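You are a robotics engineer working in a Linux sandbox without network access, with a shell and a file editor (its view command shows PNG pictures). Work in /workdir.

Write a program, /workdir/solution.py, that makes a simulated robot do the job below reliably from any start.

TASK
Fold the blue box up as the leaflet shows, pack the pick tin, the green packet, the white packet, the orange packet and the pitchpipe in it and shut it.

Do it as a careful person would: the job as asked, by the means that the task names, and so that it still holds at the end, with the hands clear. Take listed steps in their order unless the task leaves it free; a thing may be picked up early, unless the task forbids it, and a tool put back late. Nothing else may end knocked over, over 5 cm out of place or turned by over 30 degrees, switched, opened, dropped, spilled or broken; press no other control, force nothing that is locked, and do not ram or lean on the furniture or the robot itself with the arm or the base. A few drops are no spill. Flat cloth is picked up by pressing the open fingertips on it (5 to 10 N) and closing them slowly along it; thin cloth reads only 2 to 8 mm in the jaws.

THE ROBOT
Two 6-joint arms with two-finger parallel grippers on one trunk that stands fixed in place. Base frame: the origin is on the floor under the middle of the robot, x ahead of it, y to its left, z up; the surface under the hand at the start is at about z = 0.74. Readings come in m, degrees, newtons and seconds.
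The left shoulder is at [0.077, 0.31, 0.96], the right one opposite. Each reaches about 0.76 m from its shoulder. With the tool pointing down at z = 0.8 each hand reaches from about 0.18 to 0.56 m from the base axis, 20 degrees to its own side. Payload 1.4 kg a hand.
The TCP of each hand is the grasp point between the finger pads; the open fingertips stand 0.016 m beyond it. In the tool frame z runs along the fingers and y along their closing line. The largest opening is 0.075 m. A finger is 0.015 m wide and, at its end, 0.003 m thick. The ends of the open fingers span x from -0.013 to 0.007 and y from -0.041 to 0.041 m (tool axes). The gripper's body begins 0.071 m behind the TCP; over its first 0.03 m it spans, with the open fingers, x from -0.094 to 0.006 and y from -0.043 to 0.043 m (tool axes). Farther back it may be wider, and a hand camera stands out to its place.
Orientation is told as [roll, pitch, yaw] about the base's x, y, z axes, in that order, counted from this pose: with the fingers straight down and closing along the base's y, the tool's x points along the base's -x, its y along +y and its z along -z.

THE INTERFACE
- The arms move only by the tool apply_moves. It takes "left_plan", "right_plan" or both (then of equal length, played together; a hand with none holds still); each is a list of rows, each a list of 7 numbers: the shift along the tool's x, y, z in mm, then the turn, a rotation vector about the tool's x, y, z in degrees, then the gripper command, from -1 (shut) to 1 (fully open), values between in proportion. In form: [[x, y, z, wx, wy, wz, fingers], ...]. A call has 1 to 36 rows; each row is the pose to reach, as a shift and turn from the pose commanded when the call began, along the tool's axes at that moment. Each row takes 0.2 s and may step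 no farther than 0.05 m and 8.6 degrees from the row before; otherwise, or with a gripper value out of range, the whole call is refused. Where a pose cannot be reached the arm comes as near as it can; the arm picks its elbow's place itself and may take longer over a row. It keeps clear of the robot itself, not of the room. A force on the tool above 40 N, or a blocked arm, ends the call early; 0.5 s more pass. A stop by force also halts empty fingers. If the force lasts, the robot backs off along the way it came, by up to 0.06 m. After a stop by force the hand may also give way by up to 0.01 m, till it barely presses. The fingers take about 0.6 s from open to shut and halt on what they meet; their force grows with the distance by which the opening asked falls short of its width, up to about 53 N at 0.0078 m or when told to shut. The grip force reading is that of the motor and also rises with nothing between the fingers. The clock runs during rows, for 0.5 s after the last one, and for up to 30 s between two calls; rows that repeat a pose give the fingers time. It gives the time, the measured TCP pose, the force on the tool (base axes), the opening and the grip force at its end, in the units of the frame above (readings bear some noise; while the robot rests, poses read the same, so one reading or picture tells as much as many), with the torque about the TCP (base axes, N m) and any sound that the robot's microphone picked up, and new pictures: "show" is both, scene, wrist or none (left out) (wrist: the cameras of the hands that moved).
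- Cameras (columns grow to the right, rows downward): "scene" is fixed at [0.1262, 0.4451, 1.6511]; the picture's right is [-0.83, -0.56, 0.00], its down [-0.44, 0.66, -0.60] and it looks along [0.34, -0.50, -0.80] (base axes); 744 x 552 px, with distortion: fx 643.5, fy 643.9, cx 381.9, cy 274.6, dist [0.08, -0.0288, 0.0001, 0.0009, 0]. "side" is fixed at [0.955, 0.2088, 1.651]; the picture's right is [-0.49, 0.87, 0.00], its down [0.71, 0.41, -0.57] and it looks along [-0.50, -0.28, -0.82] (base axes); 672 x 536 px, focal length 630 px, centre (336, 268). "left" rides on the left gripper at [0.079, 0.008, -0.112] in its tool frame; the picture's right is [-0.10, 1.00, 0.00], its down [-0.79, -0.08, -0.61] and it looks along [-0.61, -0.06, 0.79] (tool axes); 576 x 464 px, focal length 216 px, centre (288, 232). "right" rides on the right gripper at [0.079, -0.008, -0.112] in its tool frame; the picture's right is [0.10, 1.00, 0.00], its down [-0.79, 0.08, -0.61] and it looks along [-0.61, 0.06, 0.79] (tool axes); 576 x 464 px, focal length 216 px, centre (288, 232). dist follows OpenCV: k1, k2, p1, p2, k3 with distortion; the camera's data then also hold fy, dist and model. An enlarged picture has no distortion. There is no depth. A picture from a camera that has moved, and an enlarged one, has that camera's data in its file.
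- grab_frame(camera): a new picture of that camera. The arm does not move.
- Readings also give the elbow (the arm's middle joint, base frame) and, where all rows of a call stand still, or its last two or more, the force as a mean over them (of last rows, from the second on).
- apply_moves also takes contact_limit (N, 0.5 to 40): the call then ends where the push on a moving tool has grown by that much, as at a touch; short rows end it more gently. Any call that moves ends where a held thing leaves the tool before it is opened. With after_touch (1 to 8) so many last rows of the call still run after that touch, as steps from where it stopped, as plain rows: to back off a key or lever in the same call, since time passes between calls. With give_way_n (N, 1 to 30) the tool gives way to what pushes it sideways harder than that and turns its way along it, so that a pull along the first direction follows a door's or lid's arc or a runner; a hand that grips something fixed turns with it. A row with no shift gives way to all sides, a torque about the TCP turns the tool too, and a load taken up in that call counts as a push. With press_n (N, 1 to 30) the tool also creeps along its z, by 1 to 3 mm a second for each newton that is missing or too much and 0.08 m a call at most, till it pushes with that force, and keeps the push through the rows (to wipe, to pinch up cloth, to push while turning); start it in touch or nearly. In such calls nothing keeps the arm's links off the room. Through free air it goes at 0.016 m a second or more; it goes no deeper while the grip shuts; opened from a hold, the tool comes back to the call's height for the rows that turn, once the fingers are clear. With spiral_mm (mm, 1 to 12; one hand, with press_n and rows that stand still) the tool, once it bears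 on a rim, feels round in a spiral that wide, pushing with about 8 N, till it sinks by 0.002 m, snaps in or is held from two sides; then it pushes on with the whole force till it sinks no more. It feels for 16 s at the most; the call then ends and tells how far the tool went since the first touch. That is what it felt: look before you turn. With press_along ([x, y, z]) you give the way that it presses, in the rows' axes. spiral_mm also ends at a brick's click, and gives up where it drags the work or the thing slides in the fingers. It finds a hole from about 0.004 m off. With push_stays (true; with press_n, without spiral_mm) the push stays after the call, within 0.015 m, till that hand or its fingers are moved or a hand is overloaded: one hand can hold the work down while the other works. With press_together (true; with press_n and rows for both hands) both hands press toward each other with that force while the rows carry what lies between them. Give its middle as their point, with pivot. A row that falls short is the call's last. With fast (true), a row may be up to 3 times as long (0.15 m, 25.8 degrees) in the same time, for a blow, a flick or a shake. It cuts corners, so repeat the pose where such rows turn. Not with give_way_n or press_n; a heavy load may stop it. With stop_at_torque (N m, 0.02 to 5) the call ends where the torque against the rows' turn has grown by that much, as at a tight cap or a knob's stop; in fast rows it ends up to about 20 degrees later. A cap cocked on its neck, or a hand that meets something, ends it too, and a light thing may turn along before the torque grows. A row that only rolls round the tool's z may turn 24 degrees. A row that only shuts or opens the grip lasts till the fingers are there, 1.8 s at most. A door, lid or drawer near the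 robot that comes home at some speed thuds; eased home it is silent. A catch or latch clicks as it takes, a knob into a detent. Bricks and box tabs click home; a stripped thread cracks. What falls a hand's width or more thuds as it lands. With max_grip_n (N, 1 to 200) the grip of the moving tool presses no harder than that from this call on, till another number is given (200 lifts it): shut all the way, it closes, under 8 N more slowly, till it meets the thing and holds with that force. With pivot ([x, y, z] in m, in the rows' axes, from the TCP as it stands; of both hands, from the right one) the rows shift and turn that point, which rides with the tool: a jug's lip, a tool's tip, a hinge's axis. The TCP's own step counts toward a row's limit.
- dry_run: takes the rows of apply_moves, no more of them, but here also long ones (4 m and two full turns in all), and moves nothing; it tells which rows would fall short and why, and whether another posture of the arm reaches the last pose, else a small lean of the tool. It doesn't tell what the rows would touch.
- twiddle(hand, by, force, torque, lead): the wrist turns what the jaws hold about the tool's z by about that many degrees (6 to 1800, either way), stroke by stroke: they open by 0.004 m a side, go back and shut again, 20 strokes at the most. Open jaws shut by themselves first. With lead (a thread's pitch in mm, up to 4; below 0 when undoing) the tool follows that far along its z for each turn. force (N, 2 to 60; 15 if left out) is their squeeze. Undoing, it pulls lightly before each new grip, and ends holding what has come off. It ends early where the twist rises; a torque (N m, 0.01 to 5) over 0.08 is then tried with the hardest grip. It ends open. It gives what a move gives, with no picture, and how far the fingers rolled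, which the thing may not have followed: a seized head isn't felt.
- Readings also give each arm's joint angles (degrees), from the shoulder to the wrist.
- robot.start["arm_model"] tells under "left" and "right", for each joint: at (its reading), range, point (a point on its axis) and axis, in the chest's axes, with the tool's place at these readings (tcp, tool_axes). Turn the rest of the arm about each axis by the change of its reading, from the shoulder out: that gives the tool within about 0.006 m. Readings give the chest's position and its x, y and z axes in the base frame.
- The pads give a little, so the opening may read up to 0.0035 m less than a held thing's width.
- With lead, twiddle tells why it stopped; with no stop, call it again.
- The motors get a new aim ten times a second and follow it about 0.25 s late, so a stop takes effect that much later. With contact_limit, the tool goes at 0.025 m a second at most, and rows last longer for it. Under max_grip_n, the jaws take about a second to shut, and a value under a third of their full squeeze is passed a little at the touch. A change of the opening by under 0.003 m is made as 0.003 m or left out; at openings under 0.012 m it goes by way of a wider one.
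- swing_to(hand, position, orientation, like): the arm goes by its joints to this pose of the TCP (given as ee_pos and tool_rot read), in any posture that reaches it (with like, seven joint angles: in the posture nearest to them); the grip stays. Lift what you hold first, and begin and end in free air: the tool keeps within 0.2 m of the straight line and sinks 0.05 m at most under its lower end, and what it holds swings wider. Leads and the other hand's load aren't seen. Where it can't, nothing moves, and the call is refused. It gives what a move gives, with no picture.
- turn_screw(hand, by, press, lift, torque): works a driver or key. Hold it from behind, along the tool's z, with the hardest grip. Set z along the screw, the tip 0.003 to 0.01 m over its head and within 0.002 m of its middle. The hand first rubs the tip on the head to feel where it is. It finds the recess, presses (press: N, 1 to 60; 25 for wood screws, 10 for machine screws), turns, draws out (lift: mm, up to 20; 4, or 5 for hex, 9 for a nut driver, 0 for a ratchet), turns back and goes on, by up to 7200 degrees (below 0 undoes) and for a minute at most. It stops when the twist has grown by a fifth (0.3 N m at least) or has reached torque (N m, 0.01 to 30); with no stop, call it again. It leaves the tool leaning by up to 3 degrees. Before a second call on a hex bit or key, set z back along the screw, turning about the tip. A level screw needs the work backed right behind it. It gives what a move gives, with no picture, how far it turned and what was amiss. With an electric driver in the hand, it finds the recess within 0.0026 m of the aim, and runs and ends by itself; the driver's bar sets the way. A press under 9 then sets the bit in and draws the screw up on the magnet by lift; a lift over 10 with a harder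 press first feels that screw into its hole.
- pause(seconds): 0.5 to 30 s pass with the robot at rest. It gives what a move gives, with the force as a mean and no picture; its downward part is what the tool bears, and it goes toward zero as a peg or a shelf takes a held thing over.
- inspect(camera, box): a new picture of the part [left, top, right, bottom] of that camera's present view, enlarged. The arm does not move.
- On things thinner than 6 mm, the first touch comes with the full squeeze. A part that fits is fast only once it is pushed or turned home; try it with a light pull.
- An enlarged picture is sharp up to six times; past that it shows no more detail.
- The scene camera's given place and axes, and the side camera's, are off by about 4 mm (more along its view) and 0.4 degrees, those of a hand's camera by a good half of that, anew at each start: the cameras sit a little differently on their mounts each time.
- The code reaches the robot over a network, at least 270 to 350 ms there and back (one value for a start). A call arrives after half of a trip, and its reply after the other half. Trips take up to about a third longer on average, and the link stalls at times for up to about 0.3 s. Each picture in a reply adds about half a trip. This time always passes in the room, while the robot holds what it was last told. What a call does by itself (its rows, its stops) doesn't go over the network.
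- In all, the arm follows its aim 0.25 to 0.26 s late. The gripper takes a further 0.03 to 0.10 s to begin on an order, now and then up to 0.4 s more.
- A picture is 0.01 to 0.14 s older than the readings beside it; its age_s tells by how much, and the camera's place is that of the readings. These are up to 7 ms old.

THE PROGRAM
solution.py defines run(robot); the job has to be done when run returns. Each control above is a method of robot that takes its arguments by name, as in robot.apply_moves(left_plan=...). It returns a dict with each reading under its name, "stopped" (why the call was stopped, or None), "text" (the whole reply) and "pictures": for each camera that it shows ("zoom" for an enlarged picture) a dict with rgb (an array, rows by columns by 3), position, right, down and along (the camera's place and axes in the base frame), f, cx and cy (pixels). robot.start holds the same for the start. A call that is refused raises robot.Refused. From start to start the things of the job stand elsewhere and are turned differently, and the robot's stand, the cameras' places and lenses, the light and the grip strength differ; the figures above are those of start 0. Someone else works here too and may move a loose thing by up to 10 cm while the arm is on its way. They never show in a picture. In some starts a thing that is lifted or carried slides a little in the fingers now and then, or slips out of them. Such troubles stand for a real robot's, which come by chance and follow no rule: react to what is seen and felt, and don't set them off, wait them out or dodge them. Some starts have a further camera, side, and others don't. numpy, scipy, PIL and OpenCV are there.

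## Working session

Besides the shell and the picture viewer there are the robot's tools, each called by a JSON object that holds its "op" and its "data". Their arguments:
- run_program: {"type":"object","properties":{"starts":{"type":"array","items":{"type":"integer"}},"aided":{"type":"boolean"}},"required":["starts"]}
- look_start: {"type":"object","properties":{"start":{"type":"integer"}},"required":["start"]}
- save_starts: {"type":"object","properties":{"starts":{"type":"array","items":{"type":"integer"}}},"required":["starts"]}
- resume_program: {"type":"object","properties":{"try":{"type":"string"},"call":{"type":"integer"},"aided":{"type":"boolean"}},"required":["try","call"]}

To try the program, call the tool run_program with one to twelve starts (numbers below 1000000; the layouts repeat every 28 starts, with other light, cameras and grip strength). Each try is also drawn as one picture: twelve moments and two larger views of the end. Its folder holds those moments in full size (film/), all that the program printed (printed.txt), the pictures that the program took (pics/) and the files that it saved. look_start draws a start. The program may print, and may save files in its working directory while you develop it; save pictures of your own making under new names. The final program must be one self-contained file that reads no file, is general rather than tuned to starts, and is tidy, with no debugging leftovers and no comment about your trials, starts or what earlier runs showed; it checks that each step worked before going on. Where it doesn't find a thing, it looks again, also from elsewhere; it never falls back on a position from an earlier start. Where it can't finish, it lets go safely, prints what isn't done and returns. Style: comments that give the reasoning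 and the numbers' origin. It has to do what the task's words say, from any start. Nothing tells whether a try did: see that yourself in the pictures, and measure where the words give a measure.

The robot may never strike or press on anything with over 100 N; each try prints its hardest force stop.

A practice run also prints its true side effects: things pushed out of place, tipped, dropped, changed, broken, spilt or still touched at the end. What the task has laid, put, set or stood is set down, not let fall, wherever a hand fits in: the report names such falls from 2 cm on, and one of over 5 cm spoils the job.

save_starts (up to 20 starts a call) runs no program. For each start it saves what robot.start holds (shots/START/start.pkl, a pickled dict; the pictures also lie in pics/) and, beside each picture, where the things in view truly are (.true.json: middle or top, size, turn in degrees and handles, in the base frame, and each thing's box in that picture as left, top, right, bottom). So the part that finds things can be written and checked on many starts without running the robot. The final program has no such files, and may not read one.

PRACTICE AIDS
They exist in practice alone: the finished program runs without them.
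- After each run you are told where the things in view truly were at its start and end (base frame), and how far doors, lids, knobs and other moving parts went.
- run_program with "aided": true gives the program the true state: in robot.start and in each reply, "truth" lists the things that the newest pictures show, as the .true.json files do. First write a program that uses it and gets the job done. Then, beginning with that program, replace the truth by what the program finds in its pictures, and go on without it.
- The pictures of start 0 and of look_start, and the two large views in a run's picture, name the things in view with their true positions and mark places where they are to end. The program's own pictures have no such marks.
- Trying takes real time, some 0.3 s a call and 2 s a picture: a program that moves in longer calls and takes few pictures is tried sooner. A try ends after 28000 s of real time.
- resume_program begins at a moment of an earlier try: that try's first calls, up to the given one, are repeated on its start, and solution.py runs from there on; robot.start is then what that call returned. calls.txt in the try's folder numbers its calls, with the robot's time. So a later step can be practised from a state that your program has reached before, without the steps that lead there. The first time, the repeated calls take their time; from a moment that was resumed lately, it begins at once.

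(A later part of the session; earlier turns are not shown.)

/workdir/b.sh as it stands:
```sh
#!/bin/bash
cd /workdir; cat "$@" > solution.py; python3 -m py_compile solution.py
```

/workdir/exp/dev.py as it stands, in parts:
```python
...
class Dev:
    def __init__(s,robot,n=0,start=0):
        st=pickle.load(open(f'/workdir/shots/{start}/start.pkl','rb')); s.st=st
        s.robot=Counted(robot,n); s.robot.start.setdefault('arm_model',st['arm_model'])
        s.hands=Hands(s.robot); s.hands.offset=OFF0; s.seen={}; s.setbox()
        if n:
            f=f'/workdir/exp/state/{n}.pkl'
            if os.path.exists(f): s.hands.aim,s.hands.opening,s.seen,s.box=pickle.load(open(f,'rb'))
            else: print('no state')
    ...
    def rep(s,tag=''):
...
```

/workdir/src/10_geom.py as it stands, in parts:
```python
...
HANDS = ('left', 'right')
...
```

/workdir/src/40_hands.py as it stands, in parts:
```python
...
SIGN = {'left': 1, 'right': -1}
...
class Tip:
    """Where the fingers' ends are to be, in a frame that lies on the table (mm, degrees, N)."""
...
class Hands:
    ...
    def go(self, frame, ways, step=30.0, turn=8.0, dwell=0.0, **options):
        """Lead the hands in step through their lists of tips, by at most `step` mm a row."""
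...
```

```bash
cd /workdir; cat src/20_box.py; cat src/30_vision.py; cat tools/fake.py; cat tools/u.py; ls exp
```

```text
# --------------------------------------------------------------------------- the box

# The blank in its own frame, in mm, measured in rectified close-ups: the origin is on the table
# under the floor's middle, x points to the lid, y to the left. The creases lie in the middle of
# the card's thickness. A panel is (parent, point on its crease, the crease's direction, outline);
# a positive angle lifts it off the table.
CARD = 3.0


def make_panels():
    def both_halves(half):
        return half + [(x, -y) for x, y in reversed(half)]

    panels = {
        'floor': (None, None, None, both_halves([(-71.5, 86.5), (71.5, 86.5)])),
        'front': ('floor', (-71.5, 0), (0, 1), both_halves([(-118.6, 87.5), (-71.5, 87.5)])),
        'top': ('front', (-118.6, 0), (0, 1), both_halves([(-125.3, 83.4), (-118.6, 83.4)])),
        'inner': ('top', (-125.3, 0), (0, 1), both_halves(
            [(-170.7, 29), (-173.7, 31), (-173.7, 63), (-170.7, 65), (-170.7, 80.4), (-125.3, 83.2)])),
        'back': ('floor', (71.5, 0), (0, -1), both_halves([(71.5, 86.5), (119, 86.5)])),
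        'lid': ('back', (119, 0), (0, -1), both_halves([(119, 81.8), (251.5, 81.8)])),
        'flap': ('lid', (251.5, 0), (0, -1), both_halves([(251.5, 76.5), (289.9, 65)])),
    }
    for side, s in (('left', 1), ('right', -1)):
        def mirrored(points):
            return [(x, s * y) for x, y in points][::s]

        panels[side + ' side'] = ('floor', (0, s * 86.5), (s, 0), mirrored(
            [(-69, 86.5), (-69, 133.2), (69, 133.2), (69, 86.5)]))
        panels[side + ' front ear'] = (side + ' side', (-68, 0), (0, 1), mirrored(
            [(-128.4, 89.4), (-128.4, 121), (-108.3, 131.4), (-68, 131.4), (-68, 89.4)]))
        panels[side + ' back ear'] = (side + ' side', (68, 0), (0, -1), mirrored(
            [(68, 89.4), (68, 131.4), (103, 131.4), (122.4, 121), (122.4, 89.4)]))
        panels[side + ' wing'] = ('lid', (0, s * 81.8), (s, 0), mirrored(
            [(125, 81.8), (126.8, 90.3), (131.6, 97.4), (140.2, 104.8), (151.6, 112.4),
             (167.5, 120.3), (229.4, 120.3), (244.3, 81.8)]))
    return {name: (parent, point and np.array([*point, CARD / 2]) * MM,
                   axis and np.array([*axis, 0.0]), np.array(outline, float) * MM)
            for name, (parent, point, axis, outline) in panels.items()}


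PANELS = make_panels()
SLOTS = [np.array([(-67, s * 29), (-62.8, s * 29), (-62.8, s * 66), (-67, s * 66)])[::s] * MM
         for s in (1, -1)]


def panel_poses(angles):
    """For each panel, the motion from its place in the flat blank to its folded place."""
    poses = {}
    for name, (parent, point, axis, _) in PANELS.items():
        poses[name] = np.eye(4) if parent is None else \
            poses[parent] @ turn_about(point, axis, angles.get(name, 0.0))
    return poses


def inside(outline, xy):
    """Which points lie within an outline (crossing count)."""
    a, b = outline, np.roll(outline, -1, 0)
    x, y = xy[..., 0, None], xy[..., 1, None]
    crossing = a[:, 0] + (y - a[:, 1]) * (b[:, 0] - a[:, 0]) / (b[:, 1] - a[:, 1] + 1e-12)
    return (((a[:, 1] > y) != (b[:, 1] > y)) & (x < crossing)).sum(-1) % 2 == 1


def rim_samples(spacing=0.004):
    """Points along each panel's rim: (points, outward directions, is it a cut and not a crease)."""
    rims = {}
    for name, (*_, outline) in PANELS.items():
        points, outward = [], []
        for loop in [outline] + (SLOTS if name == 'floor' else []):
            for a, b in zip(loop, np.roll(loop, -1, 0)):
                n = int(np.linalg.norm(b - a) / spacing)
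                points += [a + (b - a) * (i + 0.5) / n for i in range(n)]
                outward += [unit([a[1] - b[1], b[0] - a[0]])] * n
        points, outward = np.array(points), np.array(outward)
        beyond = points + 0.0012 * outward
        crease = np.any([inside(other[3], beyond) for key, other in PANELS.items()
                         if key != name and key != 'floor'], 0)
        if name != 'floor':
            crease |= inside(PANELS['floor'][3], beyond)
        zeros = np.zeros((len(points), 1))
        rims[name] = np.hstack([points, zeros + CARD / 2 * MM]), np.hstack([outward, zeros]), ~crease
    return rims


RIMS = rim_samples()


# --------------------------------------------------------------------------- pictures

class View:
    """A picture with its camera. `pose` has the picture's right, down and along as its axes."""

    def __init__(self, picture, name=''):
        self.name, self.rgb = name, np.asarray(picture['rgb'])
        axes = np.array([picture['right'], picture['down'], picture['along']]).T
        self.pose = pose(picture['position'], Rotation.from_matrix(axes).as_matrix())
        self.focal = np.array([picture['f'], picture.get('fy', picture['f'])])
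        # The given centre counts from the picture's corner, array indices from a pixel's middle.
        self.centre = np.array([picture['cx'], picture['cy']]) - 0.5
        self.dist = np.array(picture.get('dist', np.zeros(5)), float)
        smooth = cv2.GaussianBlur(self.rgb.astype(np.float32), (0, 0), 0.7)
        self.smooth = smooth
        self.blue = smooth[..., 2] - smooth[..., 0]
        self.tint = self.blue / (smooth.sum(2) + 20)
        grey = (np.abs(self.tint) < 0.07).astype(np.uint8)
        grey = cv2.morphologyEx(grey, cv2.MORPH_OPEN, np.ones((5, 5), np.uint8))
        self.hidden = cv2.dilate(grey, np.ones((5, 5), np.uint8)).astype(np.float32)

    def pixels(self, local):
        """Pixels of points given in the camera's own frame."""
        xy = local[..., :2] / np.maximum(local[..., 2:], 1e-3)
        if self.dist.any():
            k1, k2, p1, p2, k3 = self.dist
            x, y = xy[..., 0], xy[..., 1]
            r = np.minimum(x * x + y * y, 1.5)
            s = 1 + r * (k1 + r * (k2 + r * k3))
            xy = np.stack([x * s + 2 * p1 * x * y + p2 * (r + 2 * x * x),
                           y * s + p1 * (r + 2 * y * y) + 2 * p2 * x * y], -1)
        return xy * self.focal + self.centre

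    def project(self, points):
        return self.pixels(apply(inverse(self.pose), points))

    def rays(self, pixels):
        """Directions, in the camera's own frame, of the rays through these pixels."""
        pixels = np.asarray(pixels, float)
        xy = (pixels - self.centre) / self.focal
        ones = np.ones(xy.shape[:-1] + (1,))
        for _ in range(5 if self.dist.any() else 0):
            xy = xy + (pixels - self.pixels(np.concatenate([xy, ones], -1))) / self.focal
        return np.concatenate([xy, ones], -1)

    def on_level(self, pixels, z):
        """Where the rays through these pixels meet the level z."""
        d = self.rays(pixels) @ self.pose[:3, :3].T
        return self.pose[:3, 3] + d * ((z - self.pose[2, 3]) / d[..., 2:])

    def within(self, pixels, margin=2):
        size = np.array(self.rgb.shape[1::-1])
        return np.all((pixels > margin) & (pixels < size - 1 - margin), -1)


def sample(image, pixels):
    """Interpolated values at an array of pixels (rows x columns x 2)."""
    pixels = np.asarray(pixels, np.float32)
    return cv2.remap(image, pixels[..., 0], pixels[..., 1], cv2.INTER_LINEAR,
                     borderMode=cv2.BORDER_REPLICATE)


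def first_hit(to_camera, rays):
    """Index and depth of the panel whose face each ray meets first (-1: none)."""
    depth, index = np.full(len(rays), np.inf), np.full(len(rays), -1)
    for i, (name, t) in enumerate(to_camera.items()):
        back = inverse(t)
        eye, d = back[:3, 3], rays @ t[:3, :3]
        face = CARD * MM if eye[2] > 0 else 0.0
        along = (face - eye[2]) / (d[:, 2] + 1e-12)
        xy = eye[:2] + along[:, None] * d[:, :2]
        hit = (along > 0) & (along < depth) & inside(PANELS[name][3], xy)
        if name == 'floor':
            hit &= ~(inside(SLOTS[0], xy) | inside(SLOTS[1], xy))
        depth[hit], index[hit] = along[hit], i
    return index, depth


def visible_rims(view, to_camera):
    """The rim points at which the picture should turn from blue to something else."""
    names, points, pixels, normals, cut_width = [], [], [], [], []
    for i, (name, t) in enumerate(to_camera.items()):
        rim, outward, cut = RIMS[name]
        eye = inverse(t)[:3, 3]
        up = np.array([0, 0, math.copysign(CARD / 2 * MM, eye[2])])
        local = apply(t, rim + up)
        at = view.pixels(local)
        along = view.pixels(apply(t, rim + up + 0.001 * np.cross(outward, [0, 0, 1]))) - at
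        normal = unit(along[:, ::-1] * [1, -1] + 1e-9)
        out = ((view.pixels(apply(t, rim + up + 0.001 * outward)) - at) * normal).sum(1)
        normal *= np.sign(out)[:, None]
        width = ((view.pixels(apply(t, rim - up)) - at) * normal).sum(1)
        keep = view.within(at, 4) & (local[:, 2] > 0.03) & (np.abs(out) > 0.12)
        names.append(np.full(keep.sum(), i))
        points.append((rim + up)[keep])
        pixels.append(at[keep])
        normals.append(normal[keep])
        cut_width.append(np.where(cut, width, 0)[keep])
    names, points, pixels, normals, cut_width = map(np.concatenate, (names, points, pixels, normals, cut_width))
    own = first_hit(to_camera, view.rays(pixels - 1.2 * normals))[0] == names
    free = first_hit(to_camera, view.rays(pixels + 2.0 * normals))[0] < 0
    free &= first_hit(to_camera, view.rays(pixels + 4.0 * normals))[0] < 0
    keep = own & (free | (cut_width > 2.0))
    return names[keep], points[keep], pixels[keep], normals[keep]


def find_rims(view, pixels, normals, reach):
    """How far along each normal the blue ends (px), and whether that was found."""
    steps = np.arange(-reach - 2, reach + 2.01, 0.5)
    line = pixels[:, None] + steps[None, :, None] * normals[:, None]
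    blue, tint, hidden = (sample(image, line) for image in (view.blue, view.tint, view.hidden))
    fall = blue[:, 2:-4 - 0] - blue[:, 6:]
    fall = blue[:, 2:-6] - blue[:, 6:-2]
    before = blue[:, :-8]
    good = (tint[:, :-8] > 0.12) & (fall > 0.35 * before) & (hidden[:, 4:-4] + hidden[:, 8:] < 0.1)
    good[:, 1:-1] &= (fall[:, 1:-1] >= fall[:, :-2]) & (fall[:, 1:-1] >= fall[:, 2:])
    good[:, [0, -1]] = False
    offsets = steps[4:-4]
    best = np.argmin(np.where(good, np.abs(offsets), 1e9), 1).clip(1, len(offsets) - 2)
    rows = np.arange(len(pixels))
    a, b, c = (fall[rows, best + k] for k in (-1, 0, 1))
    fine = np.clip(0.25 * (a - c) / (a - 2 * b + c - 1e-6), -0.25, 0.25)
    return offsets[best] + fine, good[rows, best]
"""kinematic stand-in for the robot: reach and clearance of the planned moves"""
import sys,pickle,numpy as np
sys.path.insert(0,'/workdir')
from scipy.spatial import cKDTree
import solution as S
from solution import *
def hand_points(w):
    P=[]
    for d,t in ((0,2.5),(8,3.7),(15,4.7),(22,6),(30,7),(40,11),(50,15),(60,20),(70,24),(85,24)):
        for x in np.linspace(max(-95,-6-.93*d),6,2+int(d/10)):
            for s in(1,-1):
                for y in(w/2,w/2+t): P.append((x,s*y,-d))
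    for d in(85,100,115):
        for x in np.linspace(-95,6,7):
            for y in np.linspace(-45,45,7): P.append((x,y,-d))
    for d in range(115,200,15):
        for a in np.arange(0,6.28,.52): P.append((-45+30*np.cos(a),30*np.sin(a),-d))
    for x in range(-10,80,15):
        for y in(-10,10): P.append((x,y,-145))
    for x in(62,82,102):
        for y in(-24,0,24):
            for d in(118,140,160): P.append((x,y,-d))
    return np.array(P)*MM
SPH=unit(np.array([(x,y,z) for x in(-1,0,1) for y in(-1,0,1) for z in(-1,0,1) if (x,y,z)!=(0,0,0)],float))
def body(ch,q,w):
    T,p,ax=ch.forward(q); P=[apply(T@TIP,hand_points(w))]
    for c in [p[4],p[3]]+[p[3]+(p[2]-p[3])*k for k in(.2,.4,.6,.8,1)]: P.append(c+SPH*0.036)
    return np.vstack(P)
def boxdist(P,lo,hi):
    return np.linalg.norm(np.maximum(np.maximum(np.array(lo)-P,P-np.array(hi)),0),axis=1).min()*1000
class Fake:
    fake=1
    class Refused(Exception): pass
    def __init__(s,start=0,box=None,off=(0,0)):
        s.st=pickle.load(open(f'/workdir/shots/{start}/start.pkl','rb')); s.ch={h:Chain(s.st,h) for h in HANDS}
        s.T={h:read_pose(s.st,h) for h in HANDS}; s.q={h:np.array(s.st[h+'_joint angles'])[Chain.USED] for h in HANDS}; s.w={h:75 for h in HANDS}
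        s.box=box or (0.43,-0.06,5); s.off=off; s.t=0; s.reset(); s.start=s.reply(); s.verbose=True; s.log=[]
    def reset(s): s.m={k:999 for k in('hands','beam','brush','wall','joint','low')}
    def reply(s):
        r=dict(s.st); r.update(stopped=None,text='',clock=s.t,truth=[{'name':'blue box','centre':[*s.box[:2],0.741],'yaw':s.box[2]-90}])
        for h in HANDS:
            r[h+'_ee_pos']=s.T[h][:3,3]; r[h+'_tool_rot']=Rotation.from_matrix(s.T[h][:3,:3]@TOOL_DOWN).as_euler('xyz',degrees=True)
            q=np.zeros(7); q[Chain.USED]=s.q[h]; r[h+'_joint angles']=q; r[h+'_grip_width']=max(s.w[h],0)*MM
        return r
    def check(s):
        B={h:body(s.ch[h],s.q[h]+OFF0[h],s.w[h]) for h in HANDS}; A=np.vstack(list(B.values())); ox,oy=s.off
        new=dict(hands=cKDTree(B['left']).query(B['right'])[0].min()*1000,
          beam=min(boxdist(b[:-26*4],(-.1,-.4,.86),(.11,.4,.90)) for b in B.values()),
          brush=min(boxdist(A,(.385+ox,.243+oy,.85),(.425+ox,.53+oy,.93)),boxdist(A,(.3+ox,.29+oy,0),(1,1,.85))),
          wall=(A[:,1].min()+.45-oy)*1000, low=(min(b[120:,2].min() for b in B.values())-.74)*1000,
          joint=min(min((s.q[h]-s.ch[h].low).min(),(s.ch[h].high-s.q[h]).min()) for h in HANDS))
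        for k,v in new.items(): s.m[k]=min(s.m[k],v)
    def apply_moves(s,**kw):
        T0=dict(s.T); n=len(kw.get('left_plan') or kw['right_plan'])
        for k in range(n):
            ch=False
            for h in HANDS:
                if h+'_plan' in kw:
                    r=kw[h+'_plan'][k]; T=T0[h]@pose(np.array(r[:3])*MM,rot_vec(r[3:6])); g=gap(T,s.T[h])
                    assert g[0]<0.05 and g[1]<8.6,g
                    s.T[h]=T; s.w[h]=(r[6]+1)*37.5; s.q[h],ok=s.ch[h].solve(T,s.q[h],0)
                    if not ok: s.m['joint']=-1
                    ch|=g[0]>1e-5 or g[1]>1e-3
            if ch: s.check()
        s.t+=n*.2+.9
        return s.reply()
    def pause(s,seconds): s.t+=seconds; return s.reply()
    def report(s,tag):
        lim=dict(hands=35,beam=35,brush=25,wall=25,joint=5,low=25)
        bad=' '.join(f'{k}:{v:.0f}' for k,v in s.m.items() if v<lim[k])
        if s.verbose and bad: print(f'  {s.t:.0f}s',tag,bad)
        s.log.append((tag,dict(s.m))); s.reset()
if __name__=='__main__':
    import os; os.chdir('/tmp')
    for box,off in eval(sys.argv[1]):
        print(box,off); f=Fake(0,box,off); S.run(f); print('  time',round(f.t))
import json,glob,pickle,numpy as np,cv2
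def loadpic(png):
    p=json.load(open(png[:-4]+'.json'))
    for k in('position','right','down','along'): p[k]=np.array(p[k])
    p['rgb']=cv2.imread(png)[:,:,::-1].copy()
    return p
def proj(p,X):
    d=np.asarray(X,float)-p['position']
    z=d@p['along']; x=d@p['right']/z; y=d@p['down']/z
    if p.get('dist') is not None:
        k1,k2,p1,p2,k3=p['dist']; r=x*x+y*y; s=1+r*(k1+r*(k2+r*k3))
        x,y=x*s+2*p1*x*y+p2*(r+2*x*x), y*s+p1*(r+2*y*y)+2*p2*x*y
    return np.stack([p['f']*x+p['cx'],p.get('fy',p['f'])*y+p['cy']],-1)
def mosaic(pics,X):
    out=np.zeros(X.shape[:2]+(3,),np.uint8)
    for p in pics:
        uv=proj(p,X).astype(np.float32)-0.5
        h,w=p['rgb'].shape[:2]
        m=(uv[...,0]>1)&(uv[...,0]<w-2)&(uv[...,1]>1)&(uv[...,1]<h-2)
        im=cv2.remap(p['rgb'],uv[...,0],uv[...,1],cv2.INTER_CUBIC)
        out[m]=im[m]
    return out
def truth(i):
    th={}
    for f in glob.glob(f'/workdir/shots/{i}/pics/*.true.json'):
        for t in json.load(open(f))['things']: th[t['name']]=t
    return th
def sheet(files,out,cols=2,w=None):
    ims=[cv2.imread(f) if isinstance(f,str) else f for f in files]
    w=w or max(i.shape[1] for i in ims)
    ims=[cv2.resize(i,(w,int(i.shape[0]*w/i.shape[1])),interpolation=cv2.INTER_AREA) for i in ims]
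    h=max(i.shape[0] for i in ims)
    ims=[np.pad(i,((0,h-i.shape[0]),(0,0),(0,0))) for i in ims]
    while len(ims)%cols: ims.append(ims[0]*0)
    cv2.imwrite(out,np.vstack([np.hstack(ims[k:k+cols]) for k in range(0,len(ims),cols)]))
dev.py
e1.py
e2.py
e3.py
e4.py
e5.py
rig0.py
state
t_cal.py
t_cal2.py
t_cal3.py
```

```bash
cd /workdir; cat exp/rig0.py; cat exp/e4.py; cat exp/e5.py; cat exp/t_cal3.py
```

```text
class Rig:
    def __init__(self, robot):
        self.robot = robot; self.last = robot.start
        self.cmd = {h: read_pose(robot.start, h) for h in HANDS}
        self.grip = {h: 1.0 if robot.start[h+'_grip_width']>0.07 else robot.start[h+'_grip_width']/0.0375-1 for h in HANDS}
        self.n=0
    def swing(self, hand, T):
        e = Rotation.from_matrix(T[:3,:3] @ TOOL_DOWN).as_euler('xyz', degrees=True)
        self.last = self.robot.swing_to(hand=hand, position=T[:3,3].tolist(), orientation=e.tolist()); self.n+=1
        self.cmd[hand] = T.copy()
    def move(self, step=0.03, turn=8.0, grip=None, hold=0, **kw):
        ways = {h: kw.pop(h) for h in HANDS if h in kw}
        ways = {h: ([w] if isinstance(w,np.ndarray) else w) for h,w in ways.items()}
        if grip: self.grip.update(grip)
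        for h in (grip or {}): ways.setdefault(h,[self.cmd[h]]*max([len(w) for w in ways.values()]+[1]))
        rows = {h: [] for h in ways}; at = dict(self.cmd)
        for k in range(len(next(iter(ways.values())))):
            n = max(max(math.ceil(gap(at[h],w[k])[0]/step-1e-6), math.ceil(gap(at[h],w[k])[1]/turn-1e-6),1) for h,w in ways.items())
            for h,w in ways.items():
                rows[h] += [blend(at[h],w[k],(i+1)/n) for i in range(n)]; at[h]=w[k]
        for h in rows: rows[h]+= [rows[h][-1]]*hold
        N=len(next(iter(rows.values()))); show=kw.pop('show','none')
        for k in range(0,N,36):
            plan={}
            for h in rows:
                inv=inverse(self.cmd[h])
                plan[h+'_plan']=[[*((inv@T)[:3,3]*1000).tolist(),*vec_rot((inv@T)[:3,:3]).tolist(),self.grip[h]] for T in rows[h][k:k+36]]
            r=self.last=self.robot.apply_moves(**plan,show=show if k+36>=N else 'none',**kw); self.n+=1
            for h in rows: self.cmd[h]=rows[h][k:k+36][-1]
            if r['stopped'] or 'short' in r['text']:
                print('STOP',r['stopped'],[l for l in r['text'].split('\n') if 'short' in l])
                for h in rows: self.cmd[h]=read_pose(r,h)
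                break
        return r
def tool(p,roll=0,pitch=0,yaw=0):
    return pose(p,Rotation.from_euler('xyz',[roll,pitch,yaw],degrees=True).as_matrix()@TOOL_DOWN)
def state(r,h):
    return f"{r['clock']} {h} {r[h+'_ee_pos']} {r[h+'_tool_rot']} F{r[h+'_ft_force']} q{r[h+'_joint angles']} w{r[h+'_grip_width']}"
def zoom(robot,cam,X,w,p=None):
    p=p or robot.start['pictures'][cam]; d=np.array(X)-p['position']; u=p['cx']+p['f']*(d@p['right'])/(d@p['along']); v=p['cy']+p['f']*(d@p['down'])/(d@p['along'])
    w=w*p['f']/(d@p['along']); H,W=p['rgb'].shape[:2]
    return robot.inspect(camera=cam,box=[max(0,int(u-w)),max(0,int(v-w*.75)),min(W,int(u+w)),min(H,int(v+w*.75))])

OFF0={'left':np.array([0.96,-0.59,1.37,-2.32,1.68,0.79]),'right':np.array([0.73,-0.56,1.09,-2.01,1.43,-0.5])}
TIP=pose([0,0,0.016])
class X(Rig):
    """tip poses in the box frame (mm), with start 0's joint offsets"""
    def __init__(s,robot):
        import pickle
        super().__init__(robot)
        st=pickle.load(open('/workdir/shots/0/start.pkl','rb')); s.st=st
        s.ch={h:Chain(st,h) for h in HANDS}; s.setbox()
    def setbox(s):
        bx=[t for t in s.last['truth'] if t['name']=='blue box'][0]
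        s.B=pose([*bx['centre'][:2],0.74],rot_z(bx['yaw']+90))
    def q(s,h): return s.ch[h].solve(read_pose(s.last,h),np.array(s.last[h+'_joint angles'])[Chain.USED],0)[0]
    def P(s,h,p,roll=0,pitch=0,yaw=0):
        # tilt by roll and pitch about the box's axes after the yaw
        R=rot((0,1,0),pitch)@rot((1,0,0),roll)@rot_z(yaw)@TOOL_DOWN
        T=s.B@pose(np.array(p)*MM,R)@inverse(TIP)
        q,ok=s.ch[h].solve(T,s.q(h)+OFF0[h],0)
        if not ok: print('UNREACHABLE',h,p,roll,pitch,yaw,q.round())
        return s.ch[h].forward(q-OFF0[h])[0]
    def tip(s,h): return (inverse(s.B)@s.ch[h].forward(s.q(h)+OFF0[h])[0]@TIP)[:3,3]*1000
    def rep(s,tag=''):
        r=s.last; tr=r.get('truth',[])
        bx=[t for t in tr if t['name']=='blue box'][0]
        print(s.n,tag,*[f"{h[0]}{s.tip(h).round(1)} F{np.round(r[h+'_ft_force']).astype(int)}" for h in HANDS],
          bx['centre'],bx['yaw'],bx['tilt'],' '.join(''.join(w[0] for w in t['name'].split()[2:])+':'+str(round(t['now'])) for t in tr if 'now' in t and abs(t['now'])>=1), r.get('sound',''))
    def z(s,cam,p,w):
        s.n+=1; return zoom(s.robot,cam,apply(s.B,np.array(p)*MM),w*MM,s.st['pictures'][cam])
    def w(s,h,box=(168,130,408,310)):
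        s.n+=1; return s.robot.inspect(camera=h,box=list(box))
    def begin(g):
        g.swing('left',tool([0.26,0.40,1.0])); g.swing('left',tool([0.25,0.12,1.0],0,-10))
        g.swing('right',tool([0.33,-0.2,0.93]))
        g.move(grip={'left':-1,'right':-1},hold=2)
np.set_printoptions(suppress=True)
TIP=pose([0,0,0.0145])
def ang(g,n):
    l=[t for t in g.last['truth'] if t['name']=='blue box '+n]
    return l[0]['now'] if l else None
X.ang=ang
KQ=np.array([260,350,200,48,15,11.])
def PF(s,h,p,roll=0,pitch=0,yaw=0,F=(0,0,0),at=(0,0,0)):
    """at: the point of the tip frame (mm) that goes to p; F: force on the work, box axes"""
    R=rot((0,1,0),pitch)@rot((1,0,0),roll)@rot_z(yaw)@TOOL_DOWN
    Tp=s.B@pose(np.array(p)*MM,R); T=Tp@pose(-np.array(at)*MM)@inverse(TIP)
    q,ok=s.ch[h].solve(T,s.q(h)+OFF0[h],0)
    if not ok: print('UNREACHABLE',h,p,roll,pitch,yaw,q.round())
    _,pts,ax=s.ch[h].forward(q)
    tau=np.cross(ax,Tp[:3,3]-pts)@(s.B[:3,:3]@np.array(F,float))
    return s.ch[h].forward(q-OFF0[h]+np.degrees(tau/KQ))[0]
X.P=PF
def wait(g,t,tag='wait'):
    g.last=g.robot.pause(seconds=t); g.n+=1; g.rep(tag)
X.wait=wait
import time
def run(robot):
    t0=time.time()
    g=X(robot); P=g.P
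    g.swing('left',tool([0.26,0.40,1.0])); g.swing('left',tool([0.27,0.14,1.0],-10,-10))
    g.swing('right',P('right',[40,0,80])); 
    g.move(right=P('right',[40,0,12]),left=g.cmd['left'],grip={'left':-1})
    g.move(right=[P('right',[40,0,3]),P('right',[40,0,3],F=(0,0,-10))],step=0.008); g.rep('press')
    g.B=pose([0.285,-0.06,0.74])
    g.move(right=P('right',[40,0,3],F=(-3,0,-10)),step=0.012); g.rep('drag')
    g.move(right=P('right',[40,0,30])); g.setbox(); g.rep('up')
    g.move(right=P('right',[10,0,20],25),grip={'right':-1},hold=1)
    g.move(right=[P('right',[10,0,3],25),P('right',[10,0,3],25,F=(0,0,-15))],step=0.008); g.setbox(); g.rep('hold')
    g.move(left=P('left',[-62,160,60],-45)); g.rep('over'); print(g.last['text'][-300:])
    g.z('side',[-30,60,0],160)
    print(time.time()-t0)
import time
def run(robot):
    t0=time.time()
    g=X(robot); P=g.P; g.n=47
    def arc(t,r=36,off=5,tilt=None):
        c,s=math.cos(math.radians(t)),math.sin(math.radians(t))
        return P('right',[-10,-(86.5+r*c+off*s),max(4,1.5+r*s-off*c)],45-min(t,90)*0.1-max(0,t-110)*0.4)
    g.grip={'left':-1,'right':-1}
    g.cmd={'left':P('left',[-10,20,3],-25,F=(0,0,-14)),'right':arc(10)}
    now=10
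    for t,hold in ((115,0),(115,0),(115,3),(115,10),(115,25),(175,0),(195,3)):
        g.move(right=[arc(u) for u in np.arange(now+15,t+1,15)]); g.rep(t)
        if hold: g.wait(hold,'held %d'%hold)
        back=max(t-120,25)
        g.move(right=[arc(u,36 if u>120 else 40) for u in np.arange(t-15,back-1,-15)]); g.rep('back %d'%back); now=back
    g.move(right=P('right',[-10,-150,70],25)); g.rep('away')
    print(time.time()-t0)
import sys,pickle
exec(''.join(open(f'/workdir/src/{f}.py').read() for f in('10_geom','20_box','30_vision')))
np.set_printoptions(precision=3,suppress=True,linewidth=200)
def levers(ch,q):
    t,p,a=ch.forward(q)
    coms=[(p[1]+p[2])/2,(p[2]+p[3])/2,(p[3]+p[4])/2,p[5],apply(t,[-.044,0,-.11])]; m=[1.5,1.0,.45,.35,.7]
    tau=np.zeros(6)
    for j in range(1,6):
        for k in range(j-1,5): tau[j]+=np.cross(coms[k]-p[j],[0,0,-9.8*m[k]])@a[j]
    return tau
sets=[]
for d in sys.argv[1:]:
    _,start,out=pickle.load(open(d+'/fit.pkl','rb'))
    for hand in HANDS:
        ch=Chain(start,hand); o=[x for x in out if x[0]==hand]
        Q=np.array([ch.solve(x[2],x[1],0)[0] for x in o])
        G=np.array([levers(ch,q) for q in Q]); D=np.sign(np.diff(Q,axis=0,prepend=Q[:1]))
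        sets.append((ch,Q,G,D,o))
print(sets[0][2][:5])
for mode in ('none','k','k+dir','k+dir+sg','k+dir+sg+gain'):
    def f(X,raw=False):
        r=[];pri=[]; sh=X[-24:]
        for i,(ch,Q,G,D,o) in enumerate(sets):
            x=X[i*15:i*15+15]
            for q,g,dd,z in list(zip(Q,G,D,o))[1:]:
                dq=x[:6].copy()
                if 'k' in mode: dq+=sh[:6]*g
                if 'dir' in mode: dq+=sh[6:12]*dd
                if 'sg' in mode: dq+=sh[12:18]*np.tanh(g/.1)
                if 'gain' in mode: dq+=sh[18:24]*(q-[20,40,90,40,90,0])/100
                T=ch.forward(q+dq)[0]@pose(x[6:9]*MM,rot_vec(x[9:12]))
                T=pose([x[12]*MM,x[13]*MM,0])@turn_about(np.array([.43,-.05,0]),(0,0,1),x[14])@T
                r.append(np.r_[(apply(z[3],[0,0,.016])-apply(T,[0,0,.016]))*1000,3*vec_rot(z[3][:3,:3]@T[:3,:3].T)])
            pri+=[x[:6]*.1,x[6:9]*.2,x[9:12]*2,x[12:]*2]
        if raw: return np.array(r)
        return np.r_[np.ravel(r),np.concatenate(pri),sh*.5]
    s=least_squares(f,np.zeros(15*len(sets)+24),max_nfev=6); r=f(s.x,True)
    print(mode,r.std(0)*[1,1,1,1/3,1/3,1/3],'\n',s.x[-24:].reshape(4,6)); print(s.x[:-24].reshape(-1,15)[:,:12].round(2))
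```

View /workdir/v/blank.jpg

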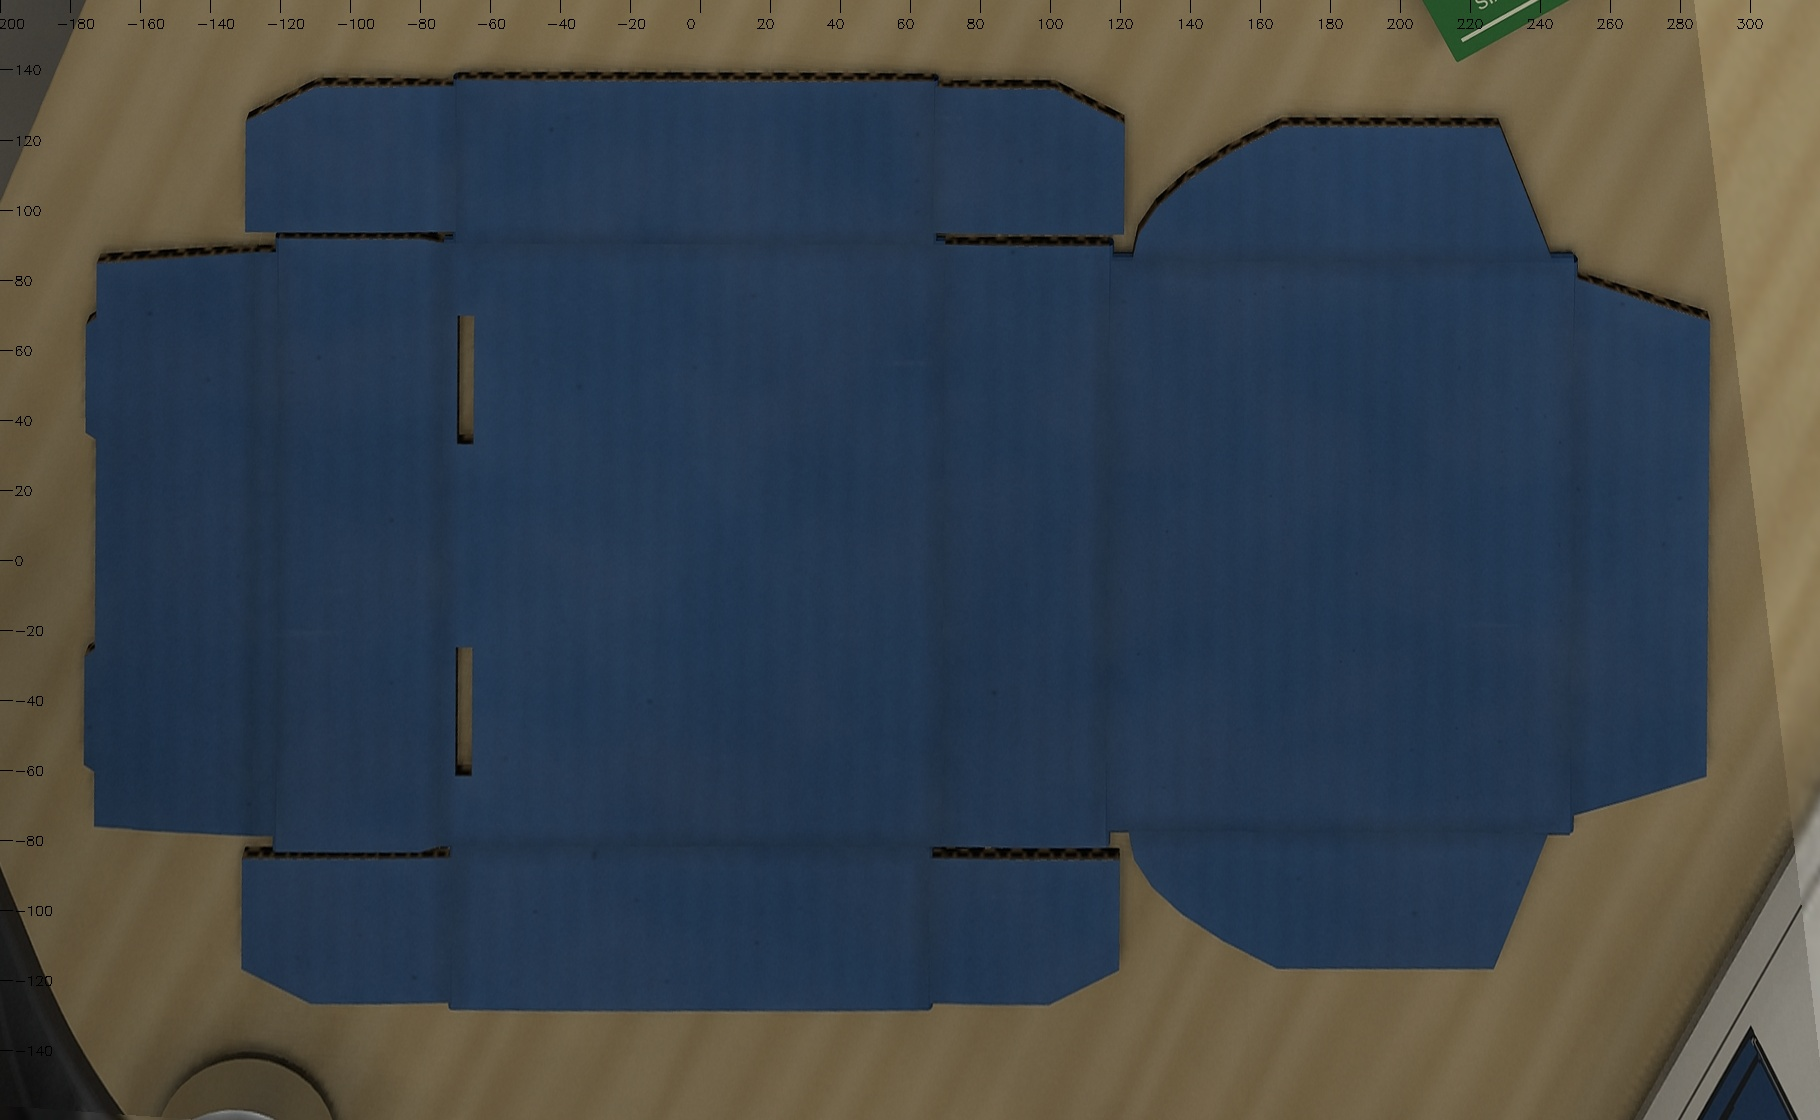

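View /workdir/v/leaf_raw.png

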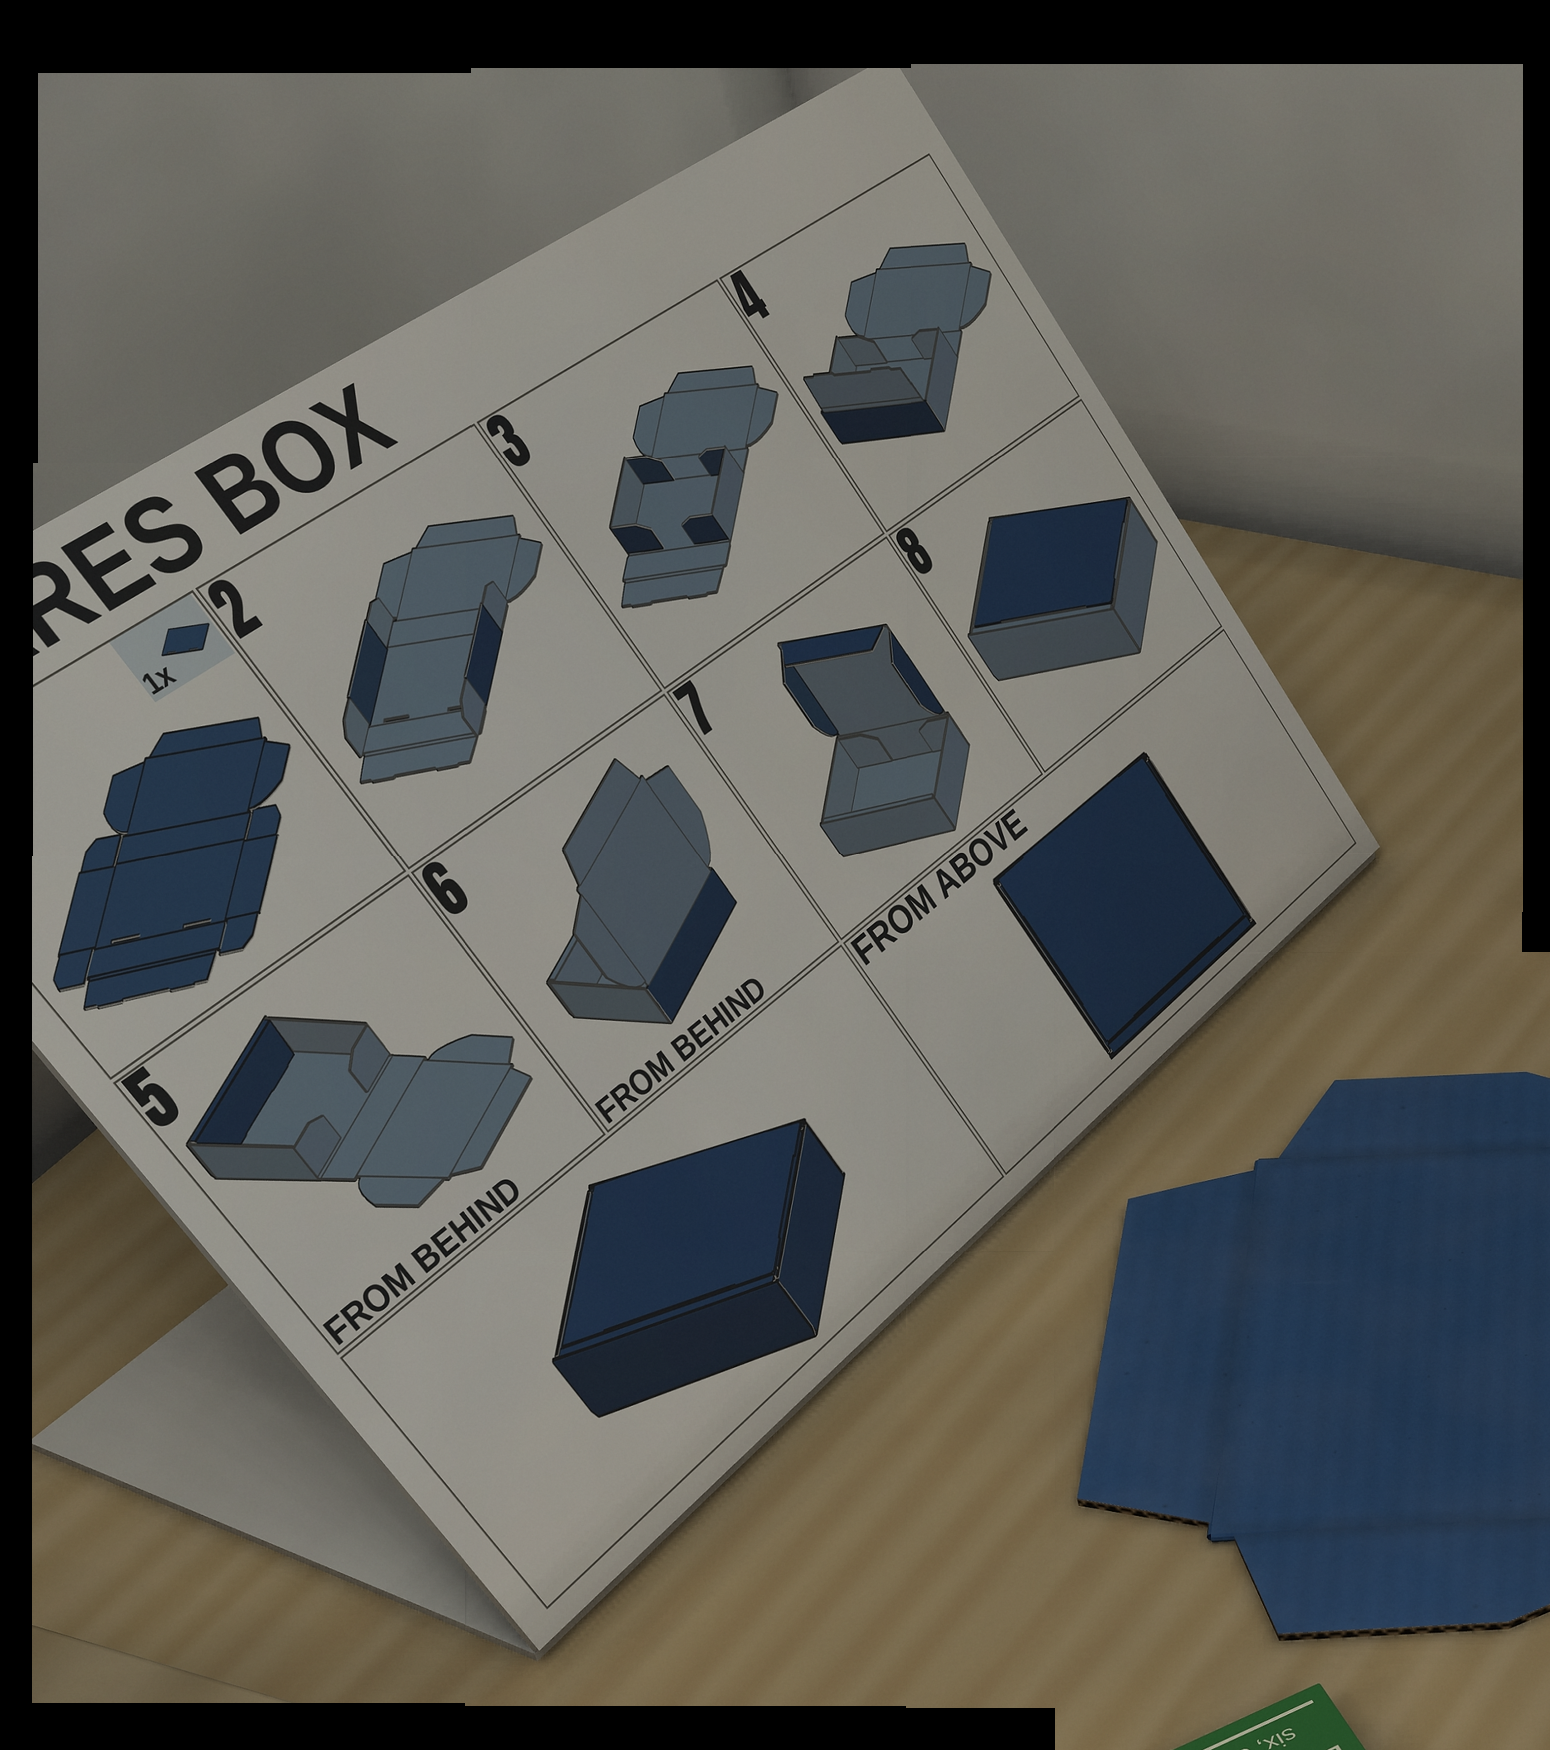

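View /workdir/start0/pics/000_scene.png

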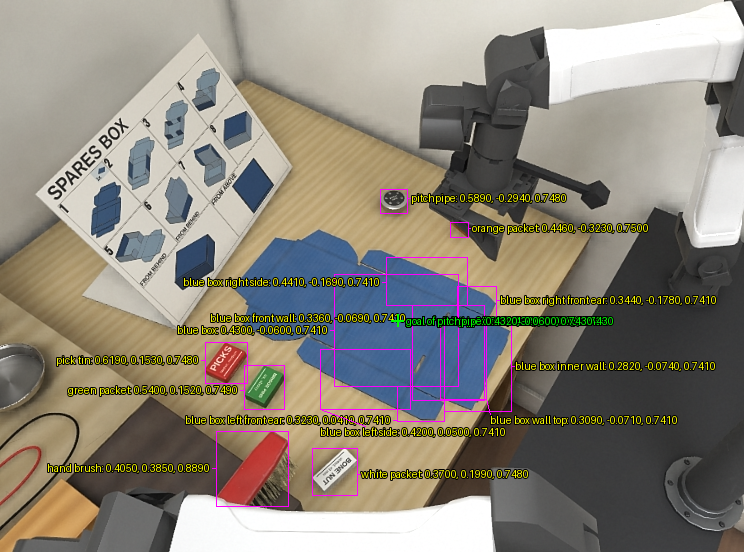

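```bash
cd /workdir; cat > exp/s1.py <<'E'
def side_way(s):
    W=[]
    for b,z,lean,n,th in ((130,5,25,0,20),(119,20,25,3,45),(101,28,22,4,70),(90,33,18,5,90),(75,35,14,6,115),(63,28,10,9,140)):
        t=math.radians(th); f=(0,-s*n*math.sin(t),min(0,n*math.cos(t)))
        W.append(Tip((0,s*b,z),(0,s*lean),push=f))
    return W
def run(robot):
    d=Dev(robot,40); H=d.hands
    d.rep('start')
    both=lambda f:{h:f(SIGN[h]) for h in HANDS}
    d.go('over',**both(lambda s:Tip((0,s*148,70),(0,s*25))))
    d.go('down',step=20,**both(lambda s:Tip((0,s*145,6),(0,s*25))))
    d.go('70',step=8,**both(lambda s:side_way(s)[:3]))
    d.go('140',step=8,dwell=3,**both(lambda s:side_way(s)[3:]))
    d.z('side',(0,0,20),200)
    d.go('off',step=15,**both(lambda s:[Tip((0,s*80,42),(0,s*12)),Tip((0,s*105,50),(0,s*15)),Tip((0,s*120,90),(0,s*15))]))
    d.z('side',(0,0,20),200)
E
./b.sh src/10_geom.py src/40_hands.py exp/dev.py exp/s1.py; python3 tools/fake.py "[((.433,-.086,5),(0,0))]"; tail -5 runs/024_start0/calls.txt
```

```text
(0.433, -0.086, 5) (0, 0)
no state
  4s over brush:0
  time 16
36 83.1 s apply_moves
37 84.6 s apply_moves
38 86.5 s apply_moves
39 88.2 s apply_moves
40 89.9 s apply_moves
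```

{"op": "resume_program", "data": {"try": "runs/024_start0", "call": 40, "aided": true}}

```text
start 0: the program crashed; ended at 90 s after 0 calls; force stops 0; side effects: none; picture: runs/027_start0/film.png
truly, at the start (base frame, m): blue box middle [0.43, -0.06, 0.741], turned -85.0 degrees; pick tin middle [0.619, 0.153, 0.748], turned -83.0 degrees; blue box inside top [0.432, -0.06, 0.743], turned -85.0 degrees; green packet middle [0.54, 0.152, 0.749], turned 97.0 degrees; white packet middle [0.37, 0.199, 0.748], turned 78.0 degrees; orange packet middle [0.446, -0.323, 0.75], turned 163.0 degrees; pitchpipe middle [0.589, -0.294, 0.748], turned -115.0 degrees; hand brush middle [0.405, 0.385, 0.889], turned -88.0 degrees; blue box right front ear middle [0.344, -0.178, 0.741], turned to -0.0 degrees (shut 90.0, open 0.0); blue box wall top middle [0.309, -0.071, 0.741], turned to -0.0 degrees (shut 90.0, open 0.0); blue box inner wall middle [0.282, -0.074, 0.741], turned to 0.0 degrees (shut 90.0, open 0.0); blue box front wall middle [0.336, -0.069, 0.741], turned to -0.0 degrees (shut 90.0, open 0.0); blue box right side middle [0.441, -0.169, 0.741], turned to 0.0 degrees (shut 90.0, open 0.0); sponge middle [0.402, 0.675, 0.866]; blue box left front ear middle [0.323, 0.041, 0.741], turned to -0.0 degrees (shut 90.0, open 0.0); blue box left side middle [0.42, 0.05, 0.741], turned to 0.0 degrees (shut 90.0, open 0.0)
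truly, at the end (base frame, m): blue box middle [0.433, -0.086, 0.742], turned -85.0 degrees; pick tin middle [0.619, 0.153, 0.748], turned -83.0 degrees; blue box inside top [0.434, -0.086, 0.743], turned -85.0 degrees; green packet middle [0.54, 0.152, 0.749], turned 97.0 degrees; white packet middle [0.37, 0.199, 0.748], turned 78.0 degrees; orange packet middle [0.446, -0.323, 0.75], turned 163.0 degrees; pitchpipe middle [0.589, -0.294, 0.748], turned -115.0 degrees; blue box right side middle [0.443, -0.195, 0.749], turned to 19.5 degrees (shut 90.0, open 0.0); blue box right front ear middle [0.346, -0.203, 0.75], turned to 0.4 degrees (shut 90.0, open 0.0); blue box right back ear middle [0.537, -0.185, 0.749], turned to 0.3 degrees (shut 90.0, open 0.0); blue box front wall middle [0.338, -0.095, 0.742], turned to 0.3 degrees (shut 90.0, open 0.0); blue box wall top middle [0.311, -0.098, 0.742], turned to 0.0 degrees (shut 90.0, open 0.0); blue box back wall middle [0.527, -0.077, 0.742], turned to -0.0 degrees (shut 90.0, open 0.0); blue box inner wall middle [0.285, -0.1, 0.742], turned to 0.0 degrees (shut 90.0, open 0.0); blue box right lid wing middle [0.629, -0.168, 0.742], turned to 0.1 degrees (shut 90.0, open 0.0); blue box left side middle [0.422, 0.022, 0.749], turned to 17.9 degrees (shut 90.0, open 0.0)
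truly, parts that move: blue box right front ear turns from 90 (shut) to 0 (open) degrees: -0 at the start, -0 to 0.4 on the way, 0.4 at the end; blue box wall top turns from 90 (shut) to 0 (open) degrees: -0 at the start, -0 to -0 on the way, 0 at the end; blue box inner wall turns from 90 (shut) to 0 (open) degrees: 0 at the start, 0 to 0 on the way, 0 at the end; blue box front wall turns from 90 (shut) to 0 (open) degrees: -0 at the start, -0 to 0.3 on the way, 0.3 at the end; blue box right side turns from 90 (shut) to 0 (open) degrees: 0 at the start, 0 to 19.5 on the way, 19.5 at the end; blue box left front ear turns from 90 (shut) to 0 (open) degrees: -0 at the start, -0 to -0 on the way, -0 at the end; blue box left side turns from 90 (shut) to 0 (open) degrees: 0 at the start, 0 to 17.9 on the way, 17.9 at the end; blue box right back ear turns from 90 (shut) to 0 (open) degrees: 0.3 at the start, 0.3 to 0.3 on the way, 0.3 at the end
no state
Traceback (most recent call last):
  File "solution.py", line 306, in run
    d.rep('start')
    ~~~~~^^^^^^^^^
  File "solution.py", line 270, in rep
    if getattr(s.robot.r,'fake',0): return s.robot.r.report(tag)
                                           ~~~~~~~~~~~~~~~~^^^^^
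TypeError: Robot.__getattr__.<locals>.call() takes 0 positional arguments but 1 was given
```

```bash
cd /workdir; sed -i "s/getattr(s.robot.r,'fake',0)/s.fake/g; s/s.robot=Counted(robot,n);/s.fake=type(robot).__name__=='Fake'; s.robot=Counted(robot,n);/" exp/dev.py; ./b.sh src/10_geom.py src/40_hands.py exp/dev.py exp/s1.py; python3 tools/fake.py "[((.433,-.086,5),(0,0))]"
```

```text
(0.433, -0.086, 5) (0, 0)
no state
  4s over brush:0
  time 16
```

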